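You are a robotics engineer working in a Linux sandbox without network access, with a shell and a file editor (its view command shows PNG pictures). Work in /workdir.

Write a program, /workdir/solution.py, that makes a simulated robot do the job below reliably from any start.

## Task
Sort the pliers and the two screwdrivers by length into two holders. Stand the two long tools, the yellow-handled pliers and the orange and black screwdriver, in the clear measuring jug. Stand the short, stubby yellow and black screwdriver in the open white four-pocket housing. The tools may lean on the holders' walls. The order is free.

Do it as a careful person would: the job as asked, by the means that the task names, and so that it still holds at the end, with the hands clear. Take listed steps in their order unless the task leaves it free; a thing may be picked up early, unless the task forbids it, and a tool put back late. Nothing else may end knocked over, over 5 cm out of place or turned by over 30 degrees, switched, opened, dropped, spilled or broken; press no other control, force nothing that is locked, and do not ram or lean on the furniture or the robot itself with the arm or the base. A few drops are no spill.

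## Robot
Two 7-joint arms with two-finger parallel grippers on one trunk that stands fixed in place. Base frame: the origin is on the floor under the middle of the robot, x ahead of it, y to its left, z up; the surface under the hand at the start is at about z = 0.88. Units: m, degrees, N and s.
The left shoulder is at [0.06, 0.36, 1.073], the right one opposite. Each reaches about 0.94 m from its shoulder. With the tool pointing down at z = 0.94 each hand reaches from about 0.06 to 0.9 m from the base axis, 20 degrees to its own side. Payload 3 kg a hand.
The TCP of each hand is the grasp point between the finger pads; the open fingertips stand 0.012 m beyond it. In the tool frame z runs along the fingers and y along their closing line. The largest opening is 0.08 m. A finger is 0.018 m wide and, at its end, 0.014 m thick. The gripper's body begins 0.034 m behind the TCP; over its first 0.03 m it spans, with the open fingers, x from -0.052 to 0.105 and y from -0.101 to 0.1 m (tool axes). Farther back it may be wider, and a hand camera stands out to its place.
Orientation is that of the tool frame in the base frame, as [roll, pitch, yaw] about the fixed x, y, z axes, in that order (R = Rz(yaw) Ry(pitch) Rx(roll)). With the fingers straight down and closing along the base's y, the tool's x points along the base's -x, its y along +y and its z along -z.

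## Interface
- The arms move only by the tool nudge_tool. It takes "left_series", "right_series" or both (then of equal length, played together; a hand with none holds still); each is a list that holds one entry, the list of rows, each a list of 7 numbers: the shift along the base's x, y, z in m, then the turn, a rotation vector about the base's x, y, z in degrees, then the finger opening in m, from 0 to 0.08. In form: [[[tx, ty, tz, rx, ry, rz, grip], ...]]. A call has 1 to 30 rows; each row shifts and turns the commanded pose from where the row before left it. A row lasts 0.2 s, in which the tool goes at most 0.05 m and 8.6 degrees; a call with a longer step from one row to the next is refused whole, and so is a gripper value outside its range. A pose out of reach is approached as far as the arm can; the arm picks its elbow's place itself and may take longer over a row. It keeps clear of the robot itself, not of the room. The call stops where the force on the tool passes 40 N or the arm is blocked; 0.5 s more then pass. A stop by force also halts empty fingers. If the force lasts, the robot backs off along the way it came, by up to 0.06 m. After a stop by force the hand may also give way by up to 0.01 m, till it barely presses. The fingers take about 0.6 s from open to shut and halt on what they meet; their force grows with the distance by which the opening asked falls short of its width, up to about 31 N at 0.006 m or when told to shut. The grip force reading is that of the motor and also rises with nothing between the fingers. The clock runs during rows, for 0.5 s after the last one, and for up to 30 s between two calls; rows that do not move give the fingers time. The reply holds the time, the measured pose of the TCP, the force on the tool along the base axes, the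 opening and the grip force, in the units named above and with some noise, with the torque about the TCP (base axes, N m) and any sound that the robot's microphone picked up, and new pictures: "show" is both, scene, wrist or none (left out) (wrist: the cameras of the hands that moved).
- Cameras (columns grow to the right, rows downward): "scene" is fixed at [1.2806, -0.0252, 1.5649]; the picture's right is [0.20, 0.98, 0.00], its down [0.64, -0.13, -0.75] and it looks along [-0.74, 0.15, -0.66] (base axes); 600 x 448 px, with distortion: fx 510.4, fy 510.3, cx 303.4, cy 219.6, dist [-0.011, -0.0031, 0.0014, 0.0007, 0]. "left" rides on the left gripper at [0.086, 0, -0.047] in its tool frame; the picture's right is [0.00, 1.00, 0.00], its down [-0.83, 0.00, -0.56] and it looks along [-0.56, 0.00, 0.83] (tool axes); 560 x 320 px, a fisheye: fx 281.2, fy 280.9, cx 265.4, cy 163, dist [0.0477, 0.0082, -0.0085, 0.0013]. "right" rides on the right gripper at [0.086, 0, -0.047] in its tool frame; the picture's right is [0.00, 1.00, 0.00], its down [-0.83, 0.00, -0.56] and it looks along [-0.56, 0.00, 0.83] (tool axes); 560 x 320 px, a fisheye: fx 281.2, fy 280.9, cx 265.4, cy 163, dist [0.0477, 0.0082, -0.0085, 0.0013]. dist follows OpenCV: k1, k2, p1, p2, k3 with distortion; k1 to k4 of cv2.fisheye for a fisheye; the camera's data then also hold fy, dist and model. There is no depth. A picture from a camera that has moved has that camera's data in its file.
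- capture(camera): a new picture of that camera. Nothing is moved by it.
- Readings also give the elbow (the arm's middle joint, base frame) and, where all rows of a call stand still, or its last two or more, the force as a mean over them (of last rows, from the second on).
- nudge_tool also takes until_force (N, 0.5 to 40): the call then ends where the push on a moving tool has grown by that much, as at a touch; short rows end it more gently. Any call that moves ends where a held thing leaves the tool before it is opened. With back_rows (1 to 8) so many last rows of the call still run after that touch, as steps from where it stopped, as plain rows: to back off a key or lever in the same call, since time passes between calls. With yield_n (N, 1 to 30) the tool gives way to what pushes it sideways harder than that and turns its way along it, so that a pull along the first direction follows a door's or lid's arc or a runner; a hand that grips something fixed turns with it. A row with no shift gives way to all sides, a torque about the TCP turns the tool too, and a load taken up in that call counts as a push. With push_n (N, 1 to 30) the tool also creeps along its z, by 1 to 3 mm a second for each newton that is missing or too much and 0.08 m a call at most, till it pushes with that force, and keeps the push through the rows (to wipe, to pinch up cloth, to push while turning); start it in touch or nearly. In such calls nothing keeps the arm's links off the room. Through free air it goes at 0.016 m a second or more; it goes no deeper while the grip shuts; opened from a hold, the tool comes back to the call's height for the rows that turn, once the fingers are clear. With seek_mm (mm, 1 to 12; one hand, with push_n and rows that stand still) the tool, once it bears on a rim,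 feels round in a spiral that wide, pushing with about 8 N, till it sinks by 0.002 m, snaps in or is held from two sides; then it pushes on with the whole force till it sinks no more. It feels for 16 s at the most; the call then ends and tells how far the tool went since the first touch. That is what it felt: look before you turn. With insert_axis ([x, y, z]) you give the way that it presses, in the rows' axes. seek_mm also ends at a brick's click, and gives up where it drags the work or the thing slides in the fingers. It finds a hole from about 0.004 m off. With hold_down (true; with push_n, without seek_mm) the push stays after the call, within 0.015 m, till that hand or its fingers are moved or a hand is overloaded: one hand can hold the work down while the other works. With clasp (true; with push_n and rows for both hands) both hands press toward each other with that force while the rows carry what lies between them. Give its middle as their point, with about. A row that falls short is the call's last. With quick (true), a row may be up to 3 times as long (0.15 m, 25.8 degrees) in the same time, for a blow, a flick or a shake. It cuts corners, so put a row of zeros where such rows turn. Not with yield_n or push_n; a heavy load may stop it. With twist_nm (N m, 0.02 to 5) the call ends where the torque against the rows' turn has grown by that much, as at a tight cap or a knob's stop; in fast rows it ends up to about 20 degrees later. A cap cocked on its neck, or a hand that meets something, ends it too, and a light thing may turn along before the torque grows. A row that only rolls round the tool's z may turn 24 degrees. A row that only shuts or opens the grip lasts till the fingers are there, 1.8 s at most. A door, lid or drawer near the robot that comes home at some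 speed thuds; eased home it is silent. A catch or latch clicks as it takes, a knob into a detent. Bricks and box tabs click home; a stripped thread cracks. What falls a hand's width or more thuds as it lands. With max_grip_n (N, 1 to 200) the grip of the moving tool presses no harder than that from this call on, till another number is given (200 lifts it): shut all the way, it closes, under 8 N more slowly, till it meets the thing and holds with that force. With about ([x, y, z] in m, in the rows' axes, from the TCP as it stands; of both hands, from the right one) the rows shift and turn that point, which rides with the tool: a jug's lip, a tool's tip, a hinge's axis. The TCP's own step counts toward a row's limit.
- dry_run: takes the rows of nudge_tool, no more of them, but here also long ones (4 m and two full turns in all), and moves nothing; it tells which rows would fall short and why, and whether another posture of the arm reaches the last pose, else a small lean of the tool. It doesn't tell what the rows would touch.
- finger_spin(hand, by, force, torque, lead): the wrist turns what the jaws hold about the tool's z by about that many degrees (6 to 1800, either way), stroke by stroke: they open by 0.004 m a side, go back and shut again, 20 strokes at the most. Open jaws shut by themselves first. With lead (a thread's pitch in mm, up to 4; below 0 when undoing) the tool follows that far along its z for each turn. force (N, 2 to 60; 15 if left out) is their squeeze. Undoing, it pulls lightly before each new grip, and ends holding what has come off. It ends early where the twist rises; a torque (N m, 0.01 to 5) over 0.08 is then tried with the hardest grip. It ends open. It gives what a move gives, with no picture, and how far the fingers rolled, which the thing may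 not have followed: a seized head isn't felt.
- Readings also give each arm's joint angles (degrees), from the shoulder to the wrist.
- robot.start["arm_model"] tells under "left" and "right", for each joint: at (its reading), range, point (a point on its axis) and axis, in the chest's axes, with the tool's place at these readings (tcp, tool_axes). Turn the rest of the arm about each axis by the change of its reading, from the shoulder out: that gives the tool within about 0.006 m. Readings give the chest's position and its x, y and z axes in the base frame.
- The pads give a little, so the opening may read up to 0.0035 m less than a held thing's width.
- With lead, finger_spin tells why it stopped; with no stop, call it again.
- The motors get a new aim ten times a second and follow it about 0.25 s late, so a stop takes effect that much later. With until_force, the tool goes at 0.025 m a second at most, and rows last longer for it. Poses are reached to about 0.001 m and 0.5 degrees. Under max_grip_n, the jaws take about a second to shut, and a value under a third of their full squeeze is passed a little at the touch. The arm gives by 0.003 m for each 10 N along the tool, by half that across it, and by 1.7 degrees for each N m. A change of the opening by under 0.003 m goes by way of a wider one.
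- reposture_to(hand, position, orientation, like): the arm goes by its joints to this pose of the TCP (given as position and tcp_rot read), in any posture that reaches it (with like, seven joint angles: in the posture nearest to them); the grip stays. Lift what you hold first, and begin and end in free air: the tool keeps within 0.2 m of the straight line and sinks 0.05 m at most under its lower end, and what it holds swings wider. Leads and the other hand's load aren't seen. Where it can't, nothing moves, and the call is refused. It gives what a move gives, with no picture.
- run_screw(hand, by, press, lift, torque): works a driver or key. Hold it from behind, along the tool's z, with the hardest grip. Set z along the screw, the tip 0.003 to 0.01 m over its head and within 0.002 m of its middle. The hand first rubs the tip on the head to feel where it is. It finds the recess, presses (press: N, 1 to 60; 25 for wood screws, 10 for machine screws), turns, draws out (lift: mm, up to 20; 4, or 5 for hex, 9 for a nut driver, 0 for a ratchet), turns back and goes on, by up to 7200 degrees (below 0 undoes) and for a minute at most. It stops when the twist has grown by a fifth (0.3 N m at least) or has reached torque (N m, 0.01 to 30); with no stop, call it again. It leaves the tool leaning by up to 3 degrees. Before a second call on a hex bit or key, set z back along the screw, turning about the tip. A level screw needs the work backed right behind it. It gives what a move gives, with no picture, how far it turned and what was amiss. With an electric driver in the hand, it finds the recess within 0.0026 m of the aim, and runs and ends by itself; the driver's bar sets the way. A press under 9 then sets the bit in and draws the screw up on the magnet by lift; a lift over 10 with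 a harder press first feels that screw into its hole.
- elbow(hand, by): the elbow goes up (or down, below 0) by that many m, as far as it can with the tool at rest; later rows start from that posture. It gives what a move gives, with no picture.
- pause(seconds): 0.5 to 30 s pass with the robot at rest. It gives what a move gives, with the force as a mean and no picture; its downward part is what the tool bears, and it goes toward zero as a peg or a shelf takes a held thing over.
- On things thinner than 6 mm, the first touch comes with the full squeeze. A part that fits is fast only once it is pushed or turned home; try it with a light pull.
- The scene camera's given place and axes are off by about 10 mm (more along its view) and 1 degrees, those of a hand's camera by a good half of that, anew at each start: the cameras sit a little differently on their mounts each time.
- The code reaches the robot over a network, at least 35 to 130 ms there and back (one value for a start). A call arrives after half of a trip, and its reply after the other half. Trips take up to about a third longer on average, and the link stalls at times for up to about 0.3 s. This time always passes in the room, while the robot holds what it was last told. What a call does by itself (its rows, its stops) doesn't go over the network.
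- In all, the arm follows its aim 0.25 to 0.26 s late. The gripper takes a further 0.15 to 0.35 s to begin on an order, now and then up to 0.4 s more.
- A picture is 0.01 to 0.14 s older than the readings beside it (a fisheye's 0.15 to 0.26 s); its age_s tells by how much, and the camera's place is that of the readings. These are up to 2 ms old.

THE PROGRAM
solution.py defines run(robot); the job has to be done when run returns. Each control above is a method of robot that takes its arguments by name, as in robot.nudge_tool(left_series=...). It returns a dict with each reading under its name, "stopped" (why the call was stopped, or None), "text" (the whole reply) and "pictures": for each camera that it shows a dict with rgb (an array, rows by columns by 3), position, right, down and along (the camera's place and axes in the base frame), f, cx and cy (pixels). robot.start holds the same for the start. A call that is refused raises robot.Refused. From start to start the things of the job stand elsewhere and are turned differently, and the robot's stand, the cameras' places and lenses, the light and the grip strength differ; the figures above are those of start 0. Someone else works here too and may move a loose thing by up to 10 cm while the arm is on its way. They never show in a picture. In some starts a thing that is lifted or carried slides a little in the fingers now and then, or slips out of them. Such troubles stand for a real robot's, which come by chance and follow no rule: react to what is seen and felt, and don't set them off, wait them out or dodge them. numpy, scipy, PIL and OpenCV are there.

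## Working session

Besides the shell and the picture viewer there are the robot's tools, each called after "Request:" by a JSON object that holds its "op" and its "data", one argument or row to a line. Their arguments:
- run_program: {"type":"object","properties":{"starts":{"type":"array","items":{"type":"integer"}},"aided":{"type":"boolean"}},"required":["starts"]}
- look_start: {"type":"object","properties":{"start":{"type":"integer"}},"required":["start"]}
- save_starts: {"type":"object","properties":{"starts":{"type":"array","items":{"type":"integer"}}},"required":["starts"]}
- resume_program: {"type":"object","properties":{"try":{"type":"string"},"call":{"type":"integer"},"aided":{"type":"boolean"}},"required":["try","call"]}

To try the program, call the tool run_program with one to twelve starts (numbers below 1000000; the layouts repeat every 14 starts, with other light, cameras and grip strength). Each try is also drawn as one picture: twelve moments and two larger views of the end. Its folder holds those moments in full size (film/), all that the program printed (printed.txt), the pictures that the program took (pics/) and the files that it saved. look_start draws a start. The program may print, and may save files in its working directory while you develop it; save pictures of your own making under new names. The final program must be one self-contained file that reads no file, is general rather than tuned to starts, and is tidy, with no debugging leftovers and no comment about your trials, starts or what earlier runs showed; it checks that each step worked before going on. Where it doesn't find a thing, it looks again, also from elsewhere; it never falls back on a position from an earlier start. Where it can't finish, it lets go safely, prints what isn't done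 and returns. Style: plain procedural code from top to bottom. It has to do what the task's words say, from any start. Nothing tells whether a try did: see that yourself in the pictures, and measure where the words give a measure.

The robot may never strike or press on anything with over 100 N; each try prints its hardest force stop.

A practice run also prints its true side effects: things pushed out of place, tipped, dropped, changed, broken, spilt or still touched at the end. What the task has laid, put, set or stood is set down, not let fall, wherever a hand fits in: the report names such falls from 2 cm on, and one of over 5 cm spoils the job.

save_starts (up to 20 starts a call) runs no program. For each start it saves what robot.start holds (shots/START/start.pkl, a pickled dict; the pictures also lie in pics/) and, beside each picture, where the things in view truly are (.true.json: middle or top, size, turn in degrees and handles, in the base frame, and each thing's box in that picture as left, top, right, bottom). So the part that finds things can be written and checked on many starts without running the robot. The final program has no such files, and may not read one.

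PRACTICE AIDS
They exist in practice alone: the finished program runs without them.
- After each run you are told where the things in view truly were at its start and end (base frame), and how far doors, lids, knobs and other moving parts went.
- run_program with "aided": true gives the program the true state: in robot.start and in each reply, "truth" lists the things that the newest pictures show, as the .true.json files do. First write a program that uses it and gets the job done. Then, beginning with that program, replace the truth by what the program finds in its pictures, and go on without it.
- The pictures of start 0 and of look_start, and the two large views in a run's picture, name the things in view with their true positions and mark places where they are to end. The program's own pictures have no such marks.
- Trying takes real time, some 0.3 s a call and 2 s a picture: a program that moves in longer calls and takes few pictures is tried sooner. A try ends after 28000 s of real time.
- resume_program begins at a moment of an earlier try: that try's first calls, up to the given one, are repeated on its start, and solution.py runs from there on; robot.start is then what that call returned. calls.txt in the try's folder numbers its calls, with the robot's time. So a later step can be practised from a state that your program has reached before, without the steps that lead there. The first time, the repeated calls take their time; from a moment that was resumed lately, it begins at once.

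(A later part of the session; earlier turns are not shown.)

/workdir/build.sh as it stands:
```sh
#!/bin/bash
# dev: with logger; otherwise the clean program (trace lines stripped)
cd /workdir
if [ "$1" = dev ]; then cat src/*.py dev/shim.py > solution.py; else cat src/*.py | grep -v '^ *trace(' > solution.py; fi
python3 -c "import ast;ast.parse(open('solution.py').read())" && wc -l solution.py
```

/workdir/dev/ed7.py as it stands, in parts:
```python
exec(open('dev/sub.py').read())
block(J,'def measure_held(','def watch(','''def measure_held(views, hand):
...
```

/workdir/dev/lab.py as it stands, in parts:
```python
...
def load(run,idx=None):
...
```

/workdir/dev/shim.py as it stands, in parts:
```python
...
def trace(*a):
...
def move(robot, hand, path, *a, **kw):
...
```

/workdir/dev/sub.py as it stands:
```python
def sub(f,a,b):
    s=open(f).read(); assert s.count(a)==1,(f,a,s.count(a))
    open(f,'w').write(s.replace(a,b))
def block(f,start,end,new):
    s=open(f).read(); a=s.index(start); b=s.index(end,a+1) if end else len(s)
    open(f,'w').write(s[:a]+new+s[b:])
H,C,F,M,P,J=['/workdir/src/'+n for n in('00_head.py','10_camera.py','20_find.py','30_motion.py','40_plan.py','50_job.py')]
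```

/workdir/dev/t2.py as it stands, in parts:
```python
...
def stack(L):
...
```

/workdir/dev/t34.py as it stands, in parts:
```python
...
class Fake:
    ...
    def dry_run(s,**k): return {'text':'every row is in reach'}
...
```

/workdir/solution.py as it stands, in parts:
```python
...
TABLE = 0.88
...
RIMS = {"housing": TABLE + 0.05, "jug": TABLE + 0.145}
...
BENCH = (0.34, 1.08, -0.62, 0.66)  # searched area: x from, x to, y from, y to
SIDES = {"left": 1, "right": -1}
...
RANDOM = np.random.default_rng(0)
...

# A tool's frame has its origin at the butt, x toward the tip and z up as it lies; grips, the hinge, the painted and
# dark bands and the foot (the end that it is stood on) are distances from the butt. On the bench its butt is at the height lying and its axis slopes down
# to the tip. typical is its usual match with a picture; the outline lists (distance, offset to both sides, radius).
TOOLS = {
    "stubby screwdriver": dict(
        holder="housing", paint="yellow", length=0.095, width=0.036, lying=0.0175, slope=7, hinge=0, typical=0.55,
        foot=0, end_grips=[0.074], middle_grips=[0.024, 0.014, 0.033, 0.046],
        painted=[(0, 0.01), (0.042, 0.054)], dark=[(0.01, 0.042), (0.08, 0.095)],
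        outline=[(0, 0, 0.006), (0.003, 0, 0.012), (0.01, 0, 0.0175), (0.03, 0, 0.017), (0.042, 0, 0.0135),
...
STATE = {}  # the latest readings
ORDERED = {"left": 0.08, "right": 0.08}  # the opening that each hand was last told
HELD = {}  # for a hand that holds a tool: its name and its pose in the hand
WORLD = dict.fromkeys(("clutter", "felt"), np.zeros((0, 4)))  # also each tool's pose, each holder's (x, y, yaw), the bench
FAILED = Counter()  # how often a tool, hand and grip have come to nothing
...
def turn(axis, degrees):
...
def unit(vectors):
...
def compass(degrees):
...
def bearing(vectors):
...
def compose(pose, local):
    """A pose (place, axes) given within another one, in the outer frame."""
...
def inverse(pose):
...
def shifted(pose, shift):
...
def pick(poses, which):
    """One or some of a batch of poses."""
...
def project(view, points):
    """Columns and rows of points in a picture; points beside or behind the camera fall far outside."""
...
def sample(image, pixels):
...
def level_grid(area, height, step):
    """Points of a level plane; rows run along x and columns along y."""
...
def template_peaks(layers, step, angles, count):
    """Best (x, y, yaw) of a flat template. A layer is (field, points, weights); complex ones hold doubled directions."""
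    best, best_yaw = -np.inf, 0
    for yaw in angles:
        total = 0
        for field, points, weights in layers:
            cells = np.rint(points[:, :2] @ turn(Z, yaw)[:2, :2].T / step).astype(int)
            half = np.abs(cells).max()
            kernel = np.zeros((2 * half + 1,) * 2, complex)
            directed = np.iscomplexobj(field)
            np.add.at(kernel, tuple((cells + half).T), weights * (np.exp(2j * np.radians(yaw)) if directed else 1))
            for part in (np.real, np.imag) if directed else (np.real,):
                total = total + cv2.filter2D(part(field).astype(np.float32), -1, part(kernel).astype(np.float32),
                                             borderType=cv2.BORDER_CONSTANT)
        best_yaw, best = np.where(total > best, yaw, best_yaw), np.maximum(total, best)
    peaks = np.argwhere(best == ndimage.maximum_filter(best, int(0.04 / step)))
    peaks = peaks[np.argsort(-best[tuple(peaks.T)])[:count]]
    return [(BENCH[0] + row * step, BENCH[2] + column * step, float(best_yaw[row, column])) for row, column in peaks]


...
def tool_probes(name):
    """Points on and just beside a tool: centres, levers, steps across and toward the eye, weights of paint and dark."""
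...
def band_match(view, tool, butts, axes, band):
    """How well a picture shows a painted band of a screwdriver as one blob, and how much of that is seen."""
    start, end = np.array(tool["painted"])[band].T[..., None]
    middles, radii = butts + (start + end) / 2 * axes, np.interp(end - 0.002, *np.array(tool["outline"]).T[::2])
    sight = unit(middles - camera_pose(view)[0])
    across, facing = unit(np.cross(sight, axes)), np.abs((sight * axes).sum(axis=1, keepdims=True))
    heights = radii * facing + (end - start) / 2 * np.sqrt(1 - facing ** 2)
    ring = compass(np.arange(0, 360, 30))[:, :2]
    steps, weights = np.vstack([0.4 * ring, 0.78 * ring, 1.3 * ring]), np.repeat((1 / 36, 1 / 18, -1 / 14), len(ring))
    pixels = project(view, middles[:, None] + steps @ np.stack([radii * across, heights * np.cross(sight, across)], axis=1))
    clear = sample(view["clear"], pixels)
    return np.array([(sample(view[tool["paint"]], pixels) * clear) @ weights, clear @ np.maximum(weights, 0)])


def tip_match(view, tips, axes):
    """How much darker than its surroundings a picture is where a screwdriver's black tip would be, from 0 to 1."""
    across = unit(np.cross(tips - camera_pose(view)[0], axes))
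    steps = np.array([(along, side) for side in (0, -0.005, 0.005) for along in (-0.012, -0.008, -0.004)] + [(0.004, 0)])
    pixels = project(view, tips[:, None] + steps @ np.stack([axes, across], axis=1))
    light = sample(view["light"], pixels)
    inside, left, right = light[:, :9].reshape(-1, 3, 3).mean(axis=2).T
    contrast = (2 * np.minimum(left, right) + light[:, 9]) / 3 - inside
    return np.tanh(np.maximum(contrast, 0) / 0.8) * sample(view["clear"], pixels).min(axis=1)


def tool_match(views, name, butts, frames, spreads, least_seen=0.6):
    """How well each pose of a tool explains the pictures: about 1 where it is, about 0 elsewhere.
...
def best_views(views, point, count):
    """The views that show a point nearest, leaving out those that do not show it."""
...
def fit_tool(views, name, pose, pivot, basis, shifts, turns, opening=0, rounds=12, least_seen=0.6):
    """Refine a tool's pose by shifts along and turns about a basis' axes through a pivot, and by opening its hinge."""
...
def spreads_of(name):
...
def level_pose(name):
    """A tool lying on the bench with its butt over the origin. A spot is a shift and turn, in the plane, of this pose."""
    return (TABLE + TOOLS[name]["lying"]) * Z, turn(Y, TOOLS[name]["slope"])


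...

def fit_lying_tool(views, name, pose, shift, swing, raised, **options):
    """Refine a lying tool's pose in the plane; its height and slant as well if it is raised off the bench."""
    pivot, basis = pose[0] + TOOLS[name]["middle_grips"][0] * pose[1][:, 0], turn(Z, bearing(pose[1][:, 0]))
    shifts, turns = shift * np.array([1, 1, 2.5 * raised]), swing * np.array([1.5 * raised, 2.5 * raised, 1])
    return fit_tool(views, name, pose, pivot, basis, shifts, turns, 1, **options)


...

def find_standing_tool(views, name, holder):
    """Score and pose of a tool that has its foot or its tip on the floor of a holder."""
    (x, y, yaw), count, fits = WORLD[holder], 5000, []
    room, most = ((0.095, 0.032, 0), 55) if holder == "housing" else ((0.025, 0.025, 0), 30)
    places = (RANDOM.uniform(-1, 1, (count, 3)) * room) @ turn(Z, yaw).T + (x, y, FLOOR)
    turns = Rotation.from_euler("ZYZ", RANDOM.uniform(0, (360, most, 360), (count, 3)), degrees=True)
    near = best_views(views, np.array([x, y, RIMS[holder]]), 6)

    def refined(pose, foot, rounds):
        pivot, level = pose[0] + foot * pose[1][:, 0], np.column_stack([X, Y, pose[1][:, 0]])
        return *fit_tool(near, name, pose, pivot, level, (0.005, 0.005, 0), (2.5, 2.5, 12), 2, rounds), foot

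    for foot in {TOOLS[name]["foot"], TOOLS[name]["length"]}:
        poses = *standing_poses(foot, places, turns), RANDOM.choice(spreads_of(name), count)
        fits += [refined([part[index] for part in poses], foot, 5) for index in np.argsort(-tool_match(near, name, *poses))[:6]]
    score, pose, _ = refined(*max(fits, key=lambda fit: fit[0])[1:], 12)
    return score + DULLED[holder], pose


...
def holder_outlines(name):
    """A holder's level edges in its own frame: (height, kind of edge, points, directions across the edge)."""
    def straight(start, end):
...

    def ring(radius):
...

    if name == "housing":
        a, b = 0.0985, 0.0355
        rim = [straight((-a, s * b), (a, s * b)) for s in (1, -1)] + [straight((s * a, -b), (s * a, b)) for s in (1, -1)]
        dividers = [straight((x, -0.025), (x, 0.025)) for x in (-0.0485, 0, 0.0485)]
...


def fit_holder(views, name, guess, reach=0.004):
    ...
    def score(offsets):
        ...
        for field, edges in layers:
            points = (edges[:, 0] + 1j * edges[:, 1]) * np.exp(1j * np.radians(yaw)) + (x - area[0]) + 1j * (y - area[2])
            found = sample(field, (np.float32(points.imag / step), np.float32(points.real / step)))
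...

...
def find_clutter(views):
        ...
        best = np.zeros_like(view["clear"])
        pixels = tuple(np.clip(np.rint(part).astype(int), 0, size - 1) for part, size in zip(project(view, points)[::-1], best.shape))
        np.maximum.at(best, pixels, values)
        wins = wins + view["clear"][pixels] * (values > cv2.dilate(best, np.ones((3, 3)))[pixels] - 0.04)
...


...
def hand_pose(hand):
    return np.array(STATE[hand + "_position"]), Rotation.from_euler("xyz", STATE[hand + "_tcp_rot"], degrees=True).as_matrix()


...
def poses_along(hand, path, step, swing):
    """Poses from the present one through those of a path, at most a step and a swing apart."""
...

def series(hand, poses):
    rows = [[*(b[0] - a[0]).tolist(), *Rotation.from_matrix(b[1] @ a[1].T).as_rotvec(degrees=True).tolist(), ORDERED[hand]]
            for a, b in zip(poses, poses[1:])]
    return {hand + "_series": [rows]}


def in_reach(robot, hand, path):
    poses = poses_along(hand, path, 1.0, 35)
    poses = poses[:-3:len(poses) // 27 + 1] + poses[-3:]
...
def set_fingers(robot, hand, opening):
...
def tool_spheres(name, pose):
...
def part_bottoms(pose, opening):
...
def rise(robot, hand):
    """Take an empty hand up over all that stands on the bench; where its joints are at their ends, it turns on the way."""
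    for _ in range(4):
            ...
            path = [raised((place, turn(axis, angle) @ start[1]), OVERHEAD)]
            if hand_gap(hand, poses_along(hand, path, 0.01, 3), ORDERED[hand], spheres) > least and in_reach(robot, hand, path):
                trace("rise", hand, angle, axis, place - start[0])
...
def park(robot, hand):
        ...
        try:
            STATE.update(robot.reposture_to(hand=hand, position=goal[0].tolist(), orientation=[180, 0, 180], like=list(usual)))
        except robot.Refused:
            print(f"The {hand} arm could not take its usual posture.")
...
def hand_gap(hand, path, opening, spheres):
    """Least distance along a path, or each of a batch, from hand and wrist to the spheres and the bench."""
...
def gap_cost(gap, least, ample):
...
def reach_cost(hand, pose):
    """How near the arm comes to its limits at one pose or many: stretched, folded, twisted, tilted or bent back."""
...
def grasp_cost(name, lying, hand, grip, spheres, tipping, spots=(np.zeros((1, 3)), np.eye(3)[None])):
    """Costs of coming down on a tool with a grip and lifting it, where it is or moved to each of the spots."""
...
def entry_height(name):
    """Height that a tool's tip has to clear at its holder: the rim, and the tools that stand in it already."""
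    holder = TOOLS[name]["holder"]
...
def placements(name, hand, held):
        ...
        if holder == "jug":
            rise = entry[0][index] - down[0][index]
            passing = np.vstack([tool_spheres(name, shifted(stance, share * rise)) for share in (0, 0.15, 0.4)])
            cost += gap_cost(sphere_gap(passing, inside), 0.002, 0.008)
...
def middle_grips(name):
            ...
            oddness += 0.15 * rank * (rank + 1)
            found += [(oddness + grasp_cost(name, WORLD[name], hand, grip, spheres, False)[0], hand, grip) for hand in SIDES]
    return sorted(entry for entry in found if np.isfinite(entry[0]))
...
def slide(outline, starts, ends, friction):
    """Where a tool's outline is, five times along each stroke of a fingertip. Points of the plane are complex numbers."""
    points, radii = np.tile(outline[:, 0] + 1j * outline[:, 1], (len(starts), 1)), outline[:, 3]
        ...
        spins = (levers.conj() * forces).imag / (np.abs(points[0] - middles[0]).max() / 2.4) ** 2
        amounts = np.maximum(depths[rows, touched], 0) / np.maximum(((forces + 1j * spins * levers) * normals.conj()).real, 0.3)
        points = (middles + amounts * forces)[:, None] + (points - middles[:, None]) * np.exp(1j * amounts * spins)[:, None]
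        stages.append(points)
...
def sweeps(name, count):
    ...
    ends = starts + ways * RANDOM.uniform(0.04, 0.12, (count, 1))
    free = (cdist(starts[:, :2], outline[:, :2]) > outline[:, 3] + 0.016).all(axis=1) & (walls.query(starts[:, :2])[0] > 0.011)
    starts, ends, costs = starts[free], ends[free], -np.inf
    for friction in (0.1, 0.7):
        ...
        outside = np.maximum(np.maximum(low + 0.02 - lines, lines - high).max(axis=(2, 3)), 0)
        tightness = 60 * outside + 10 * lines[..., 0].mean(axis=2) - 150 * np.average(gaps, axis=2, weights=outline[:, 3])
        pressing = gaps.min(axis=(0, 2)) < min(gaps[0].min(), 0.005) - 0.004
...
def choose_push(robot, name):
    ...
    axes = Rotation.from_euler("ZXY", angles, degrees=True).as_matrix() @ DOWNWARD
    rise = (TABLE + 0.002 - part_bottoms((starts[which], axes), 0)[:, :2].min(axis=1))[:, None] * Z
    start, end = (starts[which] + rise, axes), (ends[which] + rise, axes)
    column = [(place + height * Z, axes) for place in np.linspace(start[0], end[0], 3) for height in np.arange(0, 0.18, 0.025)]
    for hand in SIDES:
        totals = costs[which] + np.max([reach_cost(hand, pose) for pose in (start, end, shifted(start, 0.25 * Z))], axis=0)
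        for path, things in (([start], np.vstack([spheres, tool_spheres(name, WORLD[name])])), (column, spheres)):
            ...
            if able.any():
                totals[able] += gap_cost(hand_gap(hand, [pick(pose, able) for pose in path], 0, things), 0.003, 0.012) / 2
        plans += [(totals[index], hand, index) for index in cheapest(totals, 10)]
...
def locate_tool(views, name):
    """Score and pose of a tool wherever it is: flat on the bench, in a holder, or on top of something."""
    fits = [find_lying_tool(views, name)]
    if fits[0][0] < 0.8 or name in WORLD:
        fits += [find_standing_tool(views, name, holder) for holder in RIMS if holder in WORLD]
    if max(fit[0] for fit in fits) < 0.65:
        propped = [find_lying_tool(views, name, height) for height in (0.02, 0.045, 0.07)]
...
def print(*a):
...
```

```bash
cd /workdir && cp -r src dev/src_ctx8a && python3 - <<'E'
exec(open('dev/sub.py').read())
block(H,"# A tool's frame has","TOOLS = {",'''# A tool's frame has its origin at the butt, x toward the tip and z up as it lies. Grips, the hinge, the painted and
# dark bands and the foot (the end that it is stood on) are distances from the butt. On the bench its butt is at the
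# height lying and its axis slopes down to the tip. typical is its usual match with a picture. The outline lists
# (distance, offset to both sides, radius).
''')
sub(H,'''WORLD = dict.fromkeys(("clutter", "felt"), np.zeros((0, 4)))  # also each tool's pose, each holder's (x, y, yaw), the bench''',
'''# Other things seen or felt on the bench; later also its free area, each tool's pose and each holder's (x, y, yaw).
WORLD = {"clutter": np.zeros((0, 4)), "felt": np.zeros((0, 4))}''')
sub(F,'''    """Best (x, y, yaw) of a flat template. A layer is (field, points, weights); complex ones hold doubled directions."""''',
'''    """Best (x, y, yaw) of a flat template. A layer is (field, points, weights); complex ones hold doubled angles."""''')
sub(F,'''    pixels = project(view, middles[:, None] + steps @ np.stack([radii * across, heights * np.cross(sight, across)], axis=1))''',
'''    ellipses = np.stack([radii * across, heights * np.cross(sight, across)], axis=1)
    pixels = project(view, middles[:, None] + steps @ ellipses)''')
sub(F,'''    steps = np.array([(along, side) for side in (0, -0.005, 0.005) for along in (-0.012, -0.008, -0.004)] + [(0.004, 0)])
    pixels = project(view, tips[:, None] + steps @ np.stack([axes, across], axis=1))''',
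'''    steps = [(along, side) for side in (0, -0.005, 0.005) for along in (-0.012, -0.008, -0.004)] + [(0.004, 0)]
    pixels = project(view, tips[:, None] + np.array(steps) @ np.stack([axes, across], axis=1))''')
sub(F,'''    """A tool lying on the bench with its butt over the origin. A spot is a shift and turn, in the plane, of this pose."""''',
'''    """A tool lying on the bench with its butt over the origin. A spot is a level shift and turn of this pose."""''')
block(F,'def fit_lying_tool(','def find_standing_tool','''def fit_lying_tool(views, name, pose, shift, swing, propped, **options):
    """Refine a lying tool's pose in the plane; its height and slant as well if it is propped up on something."""
    pivot, basis = pose[0] + TOOLS[name]["middle_grips"][0] * pose[1][:, 0], turn(Z, bearing(pose[1][:, 0]))
    shifts, turns = shift * np.array([1, 1, 2.5 * propped]), swing * np.array([1.5 * propped, 2.5 * propped, 1])
    return fit_tool(views, name, pose, pivot, basis, shifts, turns, 1, **options)


def find_lying_tool(views, name, height=0.0):
    """Score and pose of a tool that lies on the bench, or on something about so much higher."""
    tool, step = TOOLS[name], 0.003
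    grid, paint, seen = level_grid(BENCH, TABLE + tool["lying"] + height + 0.003, step), 0, 0
    for view in views:
        pixels = project(view, grid)
        clear = sample(view["clear"], pixels)
        paint, seen = paint + sample(view[tool["paint"]], pixels) * clear, seen + clear
    centres, levers, steps, weights = tool_probes(name)
    middle, fits = tool["painted"][-1][1] / 2, []
    for spread in spreads_of(name):
        layer = paint / np.maximum(seen, 1), centres + spread * levers + steps[:, :1] * Y - middle * X, weights[:, 0]
        peaks = template_peaks([layer], step, range(0, 360, 10), 2 if spread else 3)
        for (x, y, yaw), flip in product(peaks, (0, 180)):
            spot = np.array([x, y, height]) - middle * compass(yaw + flip), turn(Z, yaw + flip)
            pose = *compose(spot, level_pose(name)), spread
            near = best_views(views, np.array([x, y, TABLE + height]), 5)
            fits.append((*fit_lying_tool(near, name, pose, 0.004, 6, height > 0, rounds=4 if height else 3), near))
    _, pose, near = max(fits, key=lambda fit: fit[0])
    return fit_lying_tool(near, name, pose, 0.003, 3, height > 0)


''')
sub(F,'''        fits += [refined([part[index] for part in poses], foot, 5) for index in np.argsort(-tool_match(near, name, *poses))[:6]]''',
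'''        for index in np.argsort(-tool_match(near, name, *poses))[:6]:
            fits.append(refined([part[index] for part in poses], foot, 5))''')
sub(F,'''        rim = [straight((-a, s * b), (a, s * b)) for s in (1, -1)] + [straight((s * a, -b), (s * a, b)) for s in (1, -1)]''',
'''        rim = [straight((-a, y), (a, y)) for y in (b, -b)] + [straight((x, -b), (x, b)) for x in (a, -a)]''')
sub(F,'''            points = (edges[:, 0] + 1j * edges[:, 1]) * np.exp(1j * np.radians(yaw)) + (x - area[0]) + 1j * (y - area[2])''',
'''            points = (edges[:, :2] @ (1, 1j)) * np.exp(1j * np.radians(yaw)) + (x - area[0]) + 1j * (y - area[2])''')
sub(F,'''        pixels = tuple(np.clip(np.rint(part).astype(int), 0, size - 1) for part, size in zip(project(view, points)[::-1], best.shape))''',
'''        pixels = tuple(np.clip(np.rint(part).astype(int), 0, size - 1)
                       for part, size in zip(project(view, points)[::-1], best.shape))''')
sub(M,'''    return np.array(STATE[hand + "_position"]), Rotation.from_euler("xyz", STATE[hand + "_tcp_rot"], degrees=True).as_matrix()''',
'''    axes = Rotation.from_euler("xyz", STATE[hand + "_tcp_rot"], degrees=True).as_matrix()
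    return np.array(STATE[hand + "_position"]), axes''')
block(M,'def series(','def in_reach','''def series(hand, poses):
    """The rows that lead from each pose to the next, as an argument of nudge_tool or dry_run."""
    rows = [[*(b[0] - a[0]), *Rotation.from_matrix(b[1] @ a[1].T).as_rotvec(degrees=True), ORDERED[hand]]
            for a, b in zip(poses, poses[1:])]
    return {hand + "_series": [np.array(rows).tolist()]}


''')
sub(M,'''    """Take an empty hand up over all that stands on the bench; where its joints are at their ends, it turns on the way."""''',
'''    """Take an empty hand up over all that stands on the bench; with its joints at their ends, it turns on the way."""''')
sub(M,'''            if hand_gap(hand, poses_along(hand, path, 0.01, 3), ORDERED[hand], spheres) > least and in_reach(robot, hand, path):''',
'''            gap = hand_gap(hand, poses_along(hand, path, 0.01, 3), ORDERED[hand], spheres)
            if gap > least and in_reach(robot, hand, path):''')
sub(M,'''            STATE.update(robot.reposture_to(hand=hand, position=goal[0].tolist(), orientation=[180, 0, 180], like=list(usual)))''',
'''            STATE.update(robot.reposture_to(hand=hand, position=goal[0].tolist(), orientation=[180, 0, 180],
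                                            like=list(usual)))''')
sub(P,'''            found += [(oddness + grasp_cost(name, WORLD[name], hand, grip, spheres, False)[0], hand, grip) for hand in SIDES]''',
'''            for hand in SIDES:
                found.append((oddness + grasp_cost(name, WORLD[name], hand, grip, spheres, False)[0], hand, grip))''')
sub(P,'''    """Where a tool's outline is, five times along each stroke of a fingertip. Points of the plane are complex numbers."""''',
'''    """Where a tool's outline is, five times along each stroke of a fingertip. Points are complex numbers here."""''')
sub(P,'''        amounts = np.maximum(depths[rows, touched], 0) / np.maximum(((forces + 1j * spins * levers) * normals.conj()).real, 0.3)
        points = (middles + amounts * forces)[:, None] + (points - middles[:, None]) * np.exp(1j * amounts * spins)[:, None]''',
'''        yielding = np.maximum(((forces + 1j * spins * levers) * normals.conj()).real, 0.3)
        amounts = np.maximum(depths[rows, touched], 0) / yielding
        turned = (points - middles[:, None]) * np.exp(1j * amounts * spins)[:, None]
        points = (middles + amounts * forces)[:, None] + turned''')
sub(P,'''    free = (cdist(starts[:, :2], outline[:, :2]) > outline[:, 3] + 0.016).all(axis=1) & (walls.query(starts[:, :2])[0] > 0.011)''',
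'''    free = (cdist(starts[:, :2], outline[:, :2]) > outline[:, 3] + 0.016).all(axis=1)
    free &= walls.query(starts[:, :2])[0] > 0.011''')
sub(P,'''        tightness = 60 * outside + 10 * lines[..., 0].mean(axis=2) - 150 * np.average(gaps, axis=2, weights=outline[:, 3])''',
'''        room = np.average(gaps, axis=2, weights=outline[:, 3])
        tightness = 60 * outside + 10 * lines[..., 0].mean(axis=2) - 150 * room''')
sub(P,'''    column = [(place + height * Z, axes) for place in np.linspace(start[0], end[0], 3) for height in np.arange(0, 0.18, 0.025)]''',
'''    column = [(place + height * Z, axes)
              for place in np.linspace(start[0], end[0], 3) for height in np.arange(0, 0.18, 0.025)]''')
sub(P,'''        totals = costs[which] + np.max([reach_cost(hand, pose) for pose in (start, end, shifted(start, 0.25 * Z))], axis=0)''',
'''        extremes = start, end, shifted(start, 0.25 * Z)
        totals = costs[which] + np.max([reach_cost(hand, pose) for pose in extremes], axis=0)''')
sub(P,'''                totals[able] += gap_cost(hand_gap(hand, [pick(pose, able) for pose in path], 0, things), 0.003, 0.012) / 2''',
'''                gaps = hand_gap(hand, [pick(pose, able) for pose in path], 0, things)
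                totals[able] += gap_cost(gaps, 0.003, 0.012) / 2''')
sub(P,'''    rise = (TABLE + 0.002 - part_bottoms((starts[which], axes), 0)[:, :2].min(axis=1))[:, None] * Z
    start, end = (starts[which] + rise, axes), (ends[which] + rise, axes)''',
'''    lift = (TABLE + 0.002 - part_bottoms((starts[which], axes), 0)[:, :2].min(axis=1))[:, None] * Z
    start, end = (starts[which] + lift, axes), (ends[which] + lift, axes)''')
sub(P,'''            rise = entry[0][index] - down[0][index]
            passing = np.vstack([tool_spheres(name, shifted(stance, share * rise)) for share in (0, 0.15, 0.4)])''',
'''            lift = entry[0][index] - down[0][index]
            passing = np.vstack([tool_spheres(name, shifted(stance, share * lift)) for share in (0, 0.15, 0.4)])''')
sub(P,'''"""Height that a tool's tip has to clear''','''"""Height that a tool's foot has to clear''')
E
grep -n '.\{121,\}' src/*.py | grep -v ' trace(' | cut -c1-200; ./build.sh && python3 - <<'E'
import ast,re
src=open('/workdir/solution.py').read(); t=ast.parse(src)
defs=[n.name for n in t.body if isinstance(n,ast.FunctionDef)]
consts=[x.id for n in t.body if isinstance(n,ast.Assign) for tg in n.targets for x in ast.walk(tg) if isinstance(x,ast.Name)]
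print('unused:',[d for d in defs+consts if len(re.findall(r'\b'+d+r'\b',src))<2])
for n in t.body:
    if isinstance(n,ast.FunctionDef):
        st={x.id for x in ast.walk(n) if isinstance(x,ast.Name) and isinstance(x.ctx,ast.Store)}|{a.arg for f in ast.walk(n) if isinstance(f,(ast.FunctionDef,ast.Lambda)) for a in f.args.args}
        ld={x.id for x in ast.walk(n) if isinstance(x,ast.Name) and isinstance(x.ctx,ast.Load)}
        if st&set(defs): print('shadow',n.name,st&set(defs))
        if st-ld-{'_'}: print('unread',n.name,st-ld-{'_'})
        import builtins
        und=ld-st-set(defs)-set(consts)-set(dir(builtins))-{'np','cv2','ndimage','Rotation','KDTree','cdist','least_squares','product','cache','Counter'}-{f.name for f in ast.walk(n) if isinstance(f,ast.FunctionDef)}
        if und: print('undefined',n.name,und)
E
```

```text
1512 solution.py
unused: []
undefined fit_lying_tool {'options'}
undefined move {'options'}
undefined look {'cameras'}
```

```bash
cd /workdir && cat > dev/e17.py <<'E'

_survey,_n=survey,[0]
def survey(robot):
    _survey(robot); _n[0]+=1
    if _n[0]==1: WORLD["housing"]=WORLD["housing"]+(-0.02,-0.06,10)
    if _n[0]==2: WORLD["jug"]=WORLD["jug"]+(-0.05,0.03,0)
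E
cat src/*.py dev/shim.py dev/e17.py > solution.py; head -3 runs/047_start151/calls.txt
```

```text
1 0.0 s dry_run
2 3.2 s nudge_tool
3 3.2 s dry_run
```

Request:
{"op": "resume_program", "data": {
  "try": "runs/047_start151",
  "call": 1,
  "aided": false
}}

```text
start 151: the program ran to its end; ended at 543 s after 339 calls; force stops 0; side effects: none; picture: runs/048_start151/film.png
truly, at the start (base frame, m): pliers middle [0.613, -0.321, 0.888], turned 7.0 degrees; jug top [0.77, 0.15, 0.884], turned 90.0 degrees; cross screwdriver middle [0.554, 0.278, 0.895], turned 106.0 degrees; stubby screwdriver middle [0.573, -0.026, 0.896], turned 62.0 degrees; housing top [0.745, -0.025, 0.884], turned -156.0 degrees; measuring jug middle [0.77, 0.165, 0.952], turned 90.0 degrees; knurled terminal nut middle [0.804, 0.3, 0.946], turned -87.0 degrees; knurled terminal nut middle [0.865, -0.19, 0.946], turned -94.0 degrees; battery module middle [0.8, 0.37, 0.913], turned -87.0 degrees; knurled terminal nut middle [0.855, -0.33, 0.946], turned -94.0 degrees; knurled terminal nut middle [0.796, 0.44, 0.946], turned -87.0 degrees; battery module middle [0.86, -0.26, 0.913], turned -94.0 degrees; module housing middle [0.745, -0.025, 0.905], turned -156.0 degrees; sponge middle [0.8, -0.475, 0.896]; reset button middle [1.018, 0.287, 1.044], slid to -0.0 (shut 0.0, open 0.003); probe switch middle [0.97, 0.265, 0.93], turned to 0.0 degrees (shut 0.0, open 90.0)
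truly, at the end (base frame, m): pliers middle [0.753, 0.149, 0.965], turned -28.0 degrees; jug top [0.77, 0.15, 0.884], turned 89.0 degrees; cross screwdriver middle [0.778, 0.175, 0.984], turned -144.0 degrees; stubby screwdriver middle [0.675, -0.058, 0.931], turned -133.0 degrees; housing top [0.746, -0.025, 0.884], turned -156.0 degrees
truly, parts that move: reset button slides from 0 (shut) to 3 (open) mm: -0 at the start, -0 to -0 on the way, -0 at the end; probe switch turns from 0 (shut) to 90 (open) degrees: 0 at the start, 0 to 0 on the way, 0 at the end; emergency stop button slides from 0 (shut) to 8 (open) mm: 0 at the start, 0 to 0 on the way, 0 at the end; test button slides from 0 (shut) to 3 (open) mm: -0 at the start, -0 to -0 on the way, -0 at the end; test range dial turns from 0 (shut) to 90 (open) degrees: 0 at the start, 0 to 0 on the way, 0 at the end; tester power switch turns from 0 (shut) to 90 (open) degrees: 90 at the start, 90 to 90 on the way, 90 at the end; air shut-off valve turns from 0 (shut) to 90 (open) degrees: 90 at the start, 90 to 90 on the way, 90 at the end; air pressure knob turns from 0 (shut) to 270 (open) degrees: 225 at the start, 225 to 225 on the way, 225 at the end
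The fingers did not get down to the stubby screwdriver.
Not seen where expected: the jug.
Done: stand the stubby screwdriver in the housing.
Done: stand the pliers in the jug.
Done: stand the long screwdriver in the jug.
```

```bash
cd /workdir && grep -v " try \| dry \| ways \|survey [sl]\|survey p" runs/048_start151/trace.txt | head -48 | cut -c1-160
```

```text
  53.1 c35 p13 survey housing 0.5594 [ 0.745  -0.0239 23.8794]
  53.1 c35 p13 survey jug 0.4278 [ 0.7707  0.1498 93.9272]
  53.1 c37 p13 way stubby screwdriver (left (0.074 180 0 45) None)
  70.4 c41 p14 confirm stubby screwdriver 1.734 [0.5507 -0.0661 0.8975 yaw 62.2 inc 7.0] 0.001458 0.3828
  70.4 c42 p14 reply nudge_tool stopped in row 9 (left hand): the force on the tool changed by as much as was asked; the commanded p
  74.2 c43 p15 confirm stubby screwdriver 1.212 [0.5508 -0.0659 0.8975 yaw 61.0 inc 7.0] 0.0002753 1.118
  74.2 c43 p15 PRINT The fingers did not get down to the stubby screwdriver.
 126.2 c77 p28 survey housing 0.4903 [ 0.7455 -0.0241 23.9224]
 126.2 c77 p28 survey jug 0.4314 [ 0.7705  0.1503 93.8039]
 126.2 c81 p28 way stubby screwdriver (right (0.014 180 5 0) [0.6218 -0.2432 0.8975 yaw 134.8 inc 7.0])
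 143.3 c84 p29 confirm stubby screwdriver 1.629 [0.5480 -0.0686 0.8975 yaw 59.3 inc 7.0] 0.003464 2.532
 150.1 c88 p30 confirm stubby screwdriver 1 [0.5537 -0.0583 0.8975 yaw 57.2 inc 7.0] 0.01178 2.033
 151.9 c89 p30 shut stubby screwdriver 0.0338 34.9
 161.2 c95 p30 laid stubby screwdriver [-0.0001  0.0004  0.0004]
 164.7 c98 p31 confirm stubby screwdriver 1.727 [0.6229 -0.2415 0.8975 yaw 136.6 inc 7.0] 0.002008 1.781
 171.1 c103 p31 way stubby screwdriver (right (0.074 180 0 45) None)
 178.6 c107 p32 confirm stubby screwdriver 1.735 [0.6190 -0.2436 0.8975 yaw 134.3 inc 7.0] 0.004451 2.219
 185.5 c111 p33 confirm stubby screwdriver 1.227 [0.6202 -0.2425 0.8975 yaw 134.9 inc 7.0] 0.0017 0.51
 187.3 c112 p33 shut stubby screwdriver 0.0054 35.1
 191.3 c114 p33 stance stubby screwdriver right [0.6779 -0.0541 0.8840 yaw 52.1 inc -90.0] (232.1 -1.272e-14 -52) 17
 195.6 c116 p33 watch 0.3 135
 199.4 c120 p36 held stubby screwdriver 1.135 [0.6787 -0.0546 0.9454 yaw 103.2 inc -89.7] [0.6787 -0.0546 0.9454 yaw 103.2 inc -89.7] 0 3.504e-15
 199.4 c120 p36 holder housing 0.3767 [ 0.7461 -0.0242 23.9057] 0.0006281
 205.8 c124 p36 lowered stubby screwdriver [ 0.0001 -0.0005  0.0091] False
 205.8 c127 p39 holder housing 0.3047 [ 0.7462 -0.0247 24.0736] 0.0009618
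 205.8 c128 p39 reply nudge_tool stopped in row 8 (right hand): the force on the tool changed by as much as was asked; the commanded 
 208.2 c128 p39 touch stubby screwdriver [ 0.0002 -0.0004 -0.0019]
 225.1 c140 p42 standing stubby screwdriver 1.32 [0.6745 -0.0492 0.8840 yaw -57.6 inc -86.1] True
 225.1 c144 p42 way pliers (right (0.075 180 0 0) [0.6131 -0.2199 0.8880 yaw -39.3 inc -0.0])
 235.2 c147 p43 confirm pliers 1.106 [0.5267 -0.3236 0.8880 yaw 7.1 inc -0.0] 0.001328 0.4313
 241.0 c150 p44 confirm pliers 0.9829 [0.5271 -0.3228 0.8880 yaw 7.1 inc -0.0] 0.0009137 0.07209
 242.8 c151 p44 shut pliers 0.0514 34.6
 250.1 c156 p44 laid pliers [ 0.0005 -0.      0.    ]
 253.6 c159 p45 confirm pliers 1.104 [0.6153 -0.2190 0.8880 yaw -39.2 inc -0.0] 0.002393 0.1236
 257.7 c163 p45 way pliers (right (0.022 0 0 45) None)
 269.6 c167 p46 confirm pliers 1.101 [0.6141 -0.2208 0.8880 yaw -39.4 inc -0.0] 0.002156 0.1662
 276.4 c171 p47 confirm pliers 1.111 [0.6144 -0.2203 0.8880 yaw -39.4 inc -0.0] 0.0006423 0.04011
 278.2 c172 p47 shut pliers 0.0542 35.2
 282.2 c174 p47 stance pliers right [0.7251 0.1824 1.0563 yaw 36.1 inc 84.7] (213.3 -0.2596 -50.33) 22
 289.0 c177 p47 watch 0.3 123.3
 292.0 c181 p50 held pliers 1.038 [0.7139 0.1725 1.2119 yaw 40.4 inc 84.8] [0.7139 0.1725 1.2119 yaw 40.4 inc 84.8] 0 2.793e-15
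 292.0 c181 p50 holder jug 0.02848 [  0.734    0.1713 128.1786] 0.01623
 292.0 c181 p50 PRINT Not seen where expected: the jug.
 307.5 c189 p50 laid pliers [ 0.0005 -0.0002  0.0007]
 311.9 c192 p51 confirm pliers 1.103 [0.5512 -0.1346 0.8880 yaw -55.2 inc -0.0] 0.0007646 0.04125
 364.1 c226 p64 survey housing 0.5216 [ 0.7458 -0.0238 23.9766]
 364.1 c226 p64 survey jug 0.438 [ 0.7701  0.1497 93.715 ]
 364.1 c228 p64 way pliers (right (0.022 0 0 45) None)
```

```bash
cd /workdir && python3 - <<'E'
exec(open('dev/sub.py').read())
sub(F,'''def find_lying_tool(views, name, height=0.0):
    """Score and pose of a tool that lies on the bench, or on something about so much higher."""
    tool, step = TOOLS[name], 0.003
    grid, paint, seen = level_grid(BENCH, TABLE + tool["lying"] + height + 0.003, step), 0, 0
    for view in views:
        pixels = project(view, grid)
        clear = sample(view["clear"], pixels)
        paint, seen = paint + sample(view[tool["paint"]], pixels) * clear, seen + clear
''','''def paint_field(views, colour, height, step):
    """Mean over the views of how much of a colour there is in a level plane."""
    grid, paint, seen = level_grid(BENCH, height, step), 0, 0
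    for view in views:
        pixels = project(view, grid)
        clear = sample(view["clear"], pixels)
        paint, seen = paint + sample(view[colour], pixels) * clear, seen + clear
    return paint / np.maximum(seen, 1)


def find_lying_tool(views, name, height=0.0):
    """Score and pose of a tool that lies on the bench, or on something about so much higher."""
    tool, step = TOOLS[name], 0.003
    paint = paint_field(views, tool["paint"], TABLE + tool["lying"] + height + 0.003, step)
''')
sub(F,'layer = paint / np.maximum(seen, 1), centres','layer = paint, centres')
sub(F,'''def find_standing_tool(views''','''def find_upended_tool(views, name):
    """Score and pose of a screwdriver that stands on its butt on the bench, its frame's z about toward the robot."""
    tool, step, ring, fits = TOOLS[name], 0.003, compass(np.arange(0, 360, 30)), []
    paint = paint_field(views, tool["paint"], TABLE + tool["painted"][-1][1], step)
    layer = paint, np.vstack([0.009 * ring, 0.024 * ring]), np.repeat((1, -1), len(ring))
    frame = turn(Z, RANDOM.uniform(-45, 45)) @ turn(Y, -89.9)
    for x, y, _ in template_peaks([layer], step, [0], 3):
        butt = np.array([x, y, TABLE])
        fits.append(fit_tool(best_views(views, butt, 6), name, (butt, frame), butt, np.eye(3), 0.003 * (X + Y), 0 * Z))
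    return max(fits, key=lambda fit: fit[0])


def find_standing_tool(views''')
sub(J,'''    """Score and pose of a tool wherever it is: flat on the bench, in a holder, or on top of something."""
    fits = [find_lying_tool(views, name)]
    if fits[0][0] < 0.8 or name in WORLD:
        fits += [find_standing_tool(views, name, holder) for holder in RIMS if holder in WORLD]
''','''    """Score and pose of a tool wherever it is: flat or upended on the bench, in a holder, or on top of something."""
    fits = [find_lying_tool(views, name)]
    if fits[0][0] < 0.8 or name in WORLD:
        fits += [find_standing_tool(views, name, holder) for holder in RIMS if holder in WORLD]
        fits += [] if TOOLS[name]["foot"] else [find_upended_tool(views, name)]
''')
E
cat > dev/t46.py <<'E'
exec(open('dev/lab.py').read())
import re
name="stubby screwdriver"
for d in sorted(glob.glob('runs/047_*')+glob.glob('runs/042_*')):
    if '155' in d or '144' in d: continue
    rows=re.findall(r' p(\d+) survey stubby screwdriver (\S+) \[(\S+) (\S+) (\S+)',open(d+'/trace.txt').read())
    out=[]
    for p,s,x,y,z in rows[:2]+rows[2:][-1:]:
        V,_=load(d[5:],range(int(p)-13,int(p)))
        sc,po=find_upended_tool(V,name)
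        out.append(f"{float(s):.2f}{'S' if float(z)<0.89 else 'L'}/{sc:.2f}@{1000*np.hypot(po[0][0]-float(x),po[0][1]-float(y)):.0f}")
    print(d[-3:],*out,end=' | ')
E
timeout 550 python3 dev/t46.py
cat > dev/e18.py <<'E'

_stand,_n=stand_up,[0]
def stand_up(robot,name,hand):
    _n[0]+=1
    if _n[0]>1: return _stand(robot,name,hand)
    tool=compose(hand_pose(hand),HELD[hand][1]); ax=tool[1][:,0]
    R=turn(unit(np.cross(ax,Z)),np.degrees(np.arccos(ax[2])))
    up=np.append(tool[0][:2],TABLE+0.02),R@tool[1]
    move(robot,hand,[compose(up,inverse(HELD[hand][1]))],0.02)
    move(robot,hand,[shifted(hand_pose(hand),-0.03*Z)],0.002,until_force=3)
    del HELD[hand]; set_fingers(robot,hand,0.04); move(robot,hand,[shifted(hand_pose(hand),0.08*Z)],0.01)
    return False
E
cat src/*.py dev/shim.py dev/e18.py > solution.py
```

```text
138 1.45L/0.64@655 1.42S/1.37@0 | 139 1.39L/0.60@556 1.44L/0.55@588 1.40S/1.46@2 | 140 1.38L/0.64@635 1.17S/1.17@2 | 141 1.45L/0.57@570 1.46L/0.58@664 1.30S/1.34@2 | 142 1.51L/0.68@514 1.23S/1.26@8 | 143 1.35L/0.55@609 1.36S/1.45@1 | 145 1.36L/0.58@629 1.29L/0.59@624 1.48S/1.50@4 | 146 1.38L/0.64@760 1.37S/1.51@4 | 147 1.36L/0.68@648 1.44L/0.72@548 1.45S/1.47@1 | 148 1.49L/0.61@597 1.37S/1.40@1 | 149 1.34L/0.59@783 1.41L/0.59@795 1.33S/1.49@4 | 150 1.22L/0.69@550 1.16S/1.38@7 | 151 1.53L/0.55@732 1.39S/1.43@6 | 152 1.56L/0.65@651 1.52L/0.65@566 1.24S/1.33@6 | 153 1.37L/0.56@555 1.36S/1.43@5 1.32S/1.42@4 | 154 1.36L/0.72@637 1.16S/1.23@1 | 156 1.46L/0.61@514 1.08S/1.23@4 | 157 1.25L/0.56@611 1.23S/1.40@2 | 158 1.44L/0.65@652 1.40S/1.46@2 1.42S/1.42@2 | 159 1.36L/0.53@625 1.52L/0.53@616 1.33S/1.25@1 | 160 1.43L/0.55@757 1.38L/0.50@771 1.40S/1.39@1 | 161 1.27L/0.66@649 1.13L/0.70@637 1.40S/1.49@2 | 
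```

Request:
{"op": "resume_program", "data": {
  "try": "runs/047_start154",
  "call": 1,
  "aided": false
}}

```text
start 154: the program ran to its end; ended at 592 s after 353 calls; force stops 0; side effects: none; picture: runs/049_start154/film.png
truly, at the start (base frame, m): pliers middle [0.649, -0.206, 0.888], turned -163.0 degrees; jug top [0.705, 0.215, 0.884], turned -63.0 degrees; cross screwdriver middle [0.639, 0.454, 0.895], turned 136.0 degrees; stubby screwdriver middle [0.529, 0.132, 0.896], turned -35.0 degrees; housing top [0.789, 0.041, 0.884], turned 178.0 degrees; knurled terminal nut middle [0.865, -0.14, 0.946], turned -94.0 degrees; knurled terminal nut middle [0.855, -0.279, 0.946], turned -94.0 degrees; battery module middle [0.86, -0.21, 0.913], turned -94.0 degrees; module housing middle [0.789, 0.041, 0.905], turned 178.0 degrees; measuring jug middle [0.712, 0.202, 0.952], turned -63.0 degrees; sponge middle [0.8, -0.425, 0.896]; knurled terminal nut middle [0.804, 0.35, 0.946], turned -87.0 degrees
truly, at the end (base frame, m): pliers middle [0.688, 0.213, 0.964], turned 39.0 degrees; jug top [0.704, 0.215, 0.884], turned -63.0 degrees; cross screwdriver middle [0.691, 0.243, 0.984], turned -104.0 degrees; stubby screwdriver middle [0.713, 0.047, 0.931], turned 143.0 degrees; housing top [0.789, 0.041, 0.884], turned 178.0 degrees
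truly, parts that move: emergency stop button slides from 0 (shut) to 8 (open) mm: 0 at the start, 0 to 0 on the way, 0 at the end; reset button slides from 0 (shut) to 3 (open) mm: -0 at the start, -0 to -0 on the way, -0 at the end; test button slides from 0 (shut) to 3 (open) mm: -0 at the start, -0 to -0 on the way, -0 at the end; probe switch turns from 0 (shut) to 90 (open) degrees: 0 at the start, 0 to 0 on the way, 0 at the end; test range dial turns from 0 (shut) to 90 (open) degrees: 0 at the start, 0 to 0 on the way, 0 at the end; tester power switch turns from 0 (shut) to 90 (open) degrees: 90 at the start, 90 to 90 on the way, 90 at the end; air shut-off valve turns from 0 (shut) to 90 (open) degrees: 90 at the start, 90 to 90 on the way, 90 at the end; charge start button slides from 0 (shut) to 3 (open) mm: -0 at the start, -0 to -0 on the way, -0 at the end
Not seen where expected: the stubby screwdriver.
Not seen where expected: the stubby screwdriver.
solution.py:1558: RuntimeWarning: invalid value encountered in arcsin
  return f"[{v[0][0]:.4f} {v[0][1]:.4f} {v[0][2]:.4f} yaw {bearing(v[1][:, 0]):.1f} inc {np.degrees(np.arcsin(-v[1][2, 0])):.1f}" + (f" sp {v[2]:.1f}]" if len(v) > 2 and v[2] else "]")
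Done: stand the stubby screwdriver in the housing.
Done: stand the pliers in the jug.
Done: stand the long screwdriver in the jug.
```

```bash
cd /workdir && grep "stubby" runs/049_start154/trace.txt | grep -v " try \| ways " | head -30 | cut -c1-165; python3 - <<'E'
exec(open('/workdir/dev/lab.py').read())
V,_=load('047_start154',range(0,13)); sc,po=find_upended_tool(V,"stubby screwdriver"); print(sc,po[0])
V,_=load('042_start147',range(0,13)); sc,po=find_upended_tool(V,"stubby screwdriver"); print(sc,po[0])
E
```

```text
  54.3 c35 p13 survey stubby screwdriver 1.359 [0.4899 0.1614 0.8975 yaw -35.9 inc 7.0]
  54.3 c37 p13 way stubby screwdriver (right (0.074 180 0 45) None)
  72.2 c41 p14 confirm stubby screwdriver 1.804 [0.4909 0.1599 0.8975 yaw -36.0 inc 7.0] 0.001797 0.1619
  78.2 c44 p15 confirm stubby screwdriver 1.252 [0.4899 0.1613 0.8975 yaw -35.0 inc 7.0] 0.001675 1.078
  80.1 c45 p15 shut stubby screwdriver 0.0055 28.8
 148.9 c85 p28 survey stubby screwdriver 1.537 [0.5243 0.1372 0.8800 yaw -18.9 inc -89.9]
 148.9 c87 p28 way stubby screwdriver (right (0.074 180 0 45) None)
 170.7 c91 p29 confirm stubby screwdriver 0.3576 [0.5230 0.1367 0.8800 yaw -16.2 inc -89.9] 0.001389 2.7
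 170.7 c91 p29 PRINT Not seen where expected: the stubby screwdriver.
 225.2 c125 p42 survey stubby screwdriver 1.525 [0.5239 0.1370 0.8800 yaw -12.1 inc -89.9]
 225.2 c127 p42 way stubby screwdriver (right (0.074 180 0 45) None)
 245.7 c131 p43 confirm stubby screwdriver 0.4803 [0.5221 0.1372 0.8800 yaw -7.8 inc -89.9] 0.001865 4.286
 245.7 c131 p43 PRINT Not seen where expected: the stubby screwdriver.
 298.8 c165 p56 survey stubby screwdriver 1.494 [0.5242 0.1373 0.8800 yaw 42.0 inc -89.9]
 298.8 c167 p56 way stubby screwdriver (left (0.074 180 0 45) None)
 317.1 c170 p57 confirm stubby screwdriver 1.002 [0.5226 0.1372 0.8800 yaw 38.3 inc -89.9] 0.001538 3.651
 323.1 c173 p58 confirm stubby screwdriver 1.323 [0.5311 0.1432 0.8800 yaw 34.5 inc -89.9] 0.01044 3.839
 324.9 c174 p58 shut stubby screwdriver 0.0054 29
 326.5 c176 p58 stance stubby screwdriver left [0.7156 0.0452 0.8840 yaw 41.1 inc nan] (221.1 0 -52.1) 13
 334.4 c182 p61 held stubby screwdriver 1.17 [0.7154 0.0457 0.9461 yaw -127.1 inc -89.7] [0.7154 0.0457 0.9461 yaw -127.1 inc -89.7] 0 2.32e-15
 340.4 c185 p61 lowered stubby screwdriver [0.0001 0.0006 0.0085] False
 342.5 c189 p64 touch stubby screwdriver [-0.0002 -0.0003  0.    ]
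 359.6 c201 p67 standing stubby screwdriver 1.224 [0.7179 0.0457 0.8840 yaw -167.7 inc -88.9] True
 592.0 c353 p108 survey stubby screwdriver 1.469 [0.7147 0.0471 0.8840 yaw -45.5 inc -88.6]
 592.0 c353 p108 PRINT Done: stand the stubby screwdriver in the housing.
0.7205308752809141 [0.9621 0.5876 0.88  ]
0.6817205657565464 [0.9162 0.5407 0.88  ]
```

```bash
cd /workdir && cat build.sh && wc -l src/*.py && grep -n "upended" src/*.py
```

```text
#!/bin/bash
# dev: with logger; otherwise the clean program (trace lines stripped)
cd /workdir
if [ "$1" = dev ]; then cat src/*.py dev/shim.py > solution.py; else cat src/*.py | grep -v '^ *trace(' > solution.py; fi
python3 -c "import ast;ast.parse(open('solution.py').read())" && wc -l solution.py
   66 src/00_head.py
  179 src/10_camera.py
  362 src/20_find.py
  186 src/30_motion.py
  408 src/40_plan.py
  347 src/50_job.py
 1548 total
src/20_find.py:109:    upended = axes[:, 2] > 0.6
src/20_find.py:121:            end_on = np.maximum(ramp((sight * axes).sum(axis=1), 0.7, 0.9), upended)
src/20_find.py:123:                blob = band_match(view, tool, butts, axes, upended.astype(int))
src/20_find.py:124:                blob[0] *= np.where(upended, 1.4 * shading, 1)
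src/20_find.py:213:def find_upended_tool(views, name):
src/50_job.py:34:    """Score and pose of a tool wherever it is: flat or upended on the bench, in a holder, or on top of something."""
src/50_job.py:38:        fits += [] if TOOLS[name]["foot"] else [find_upended_tool(views, name)]
```

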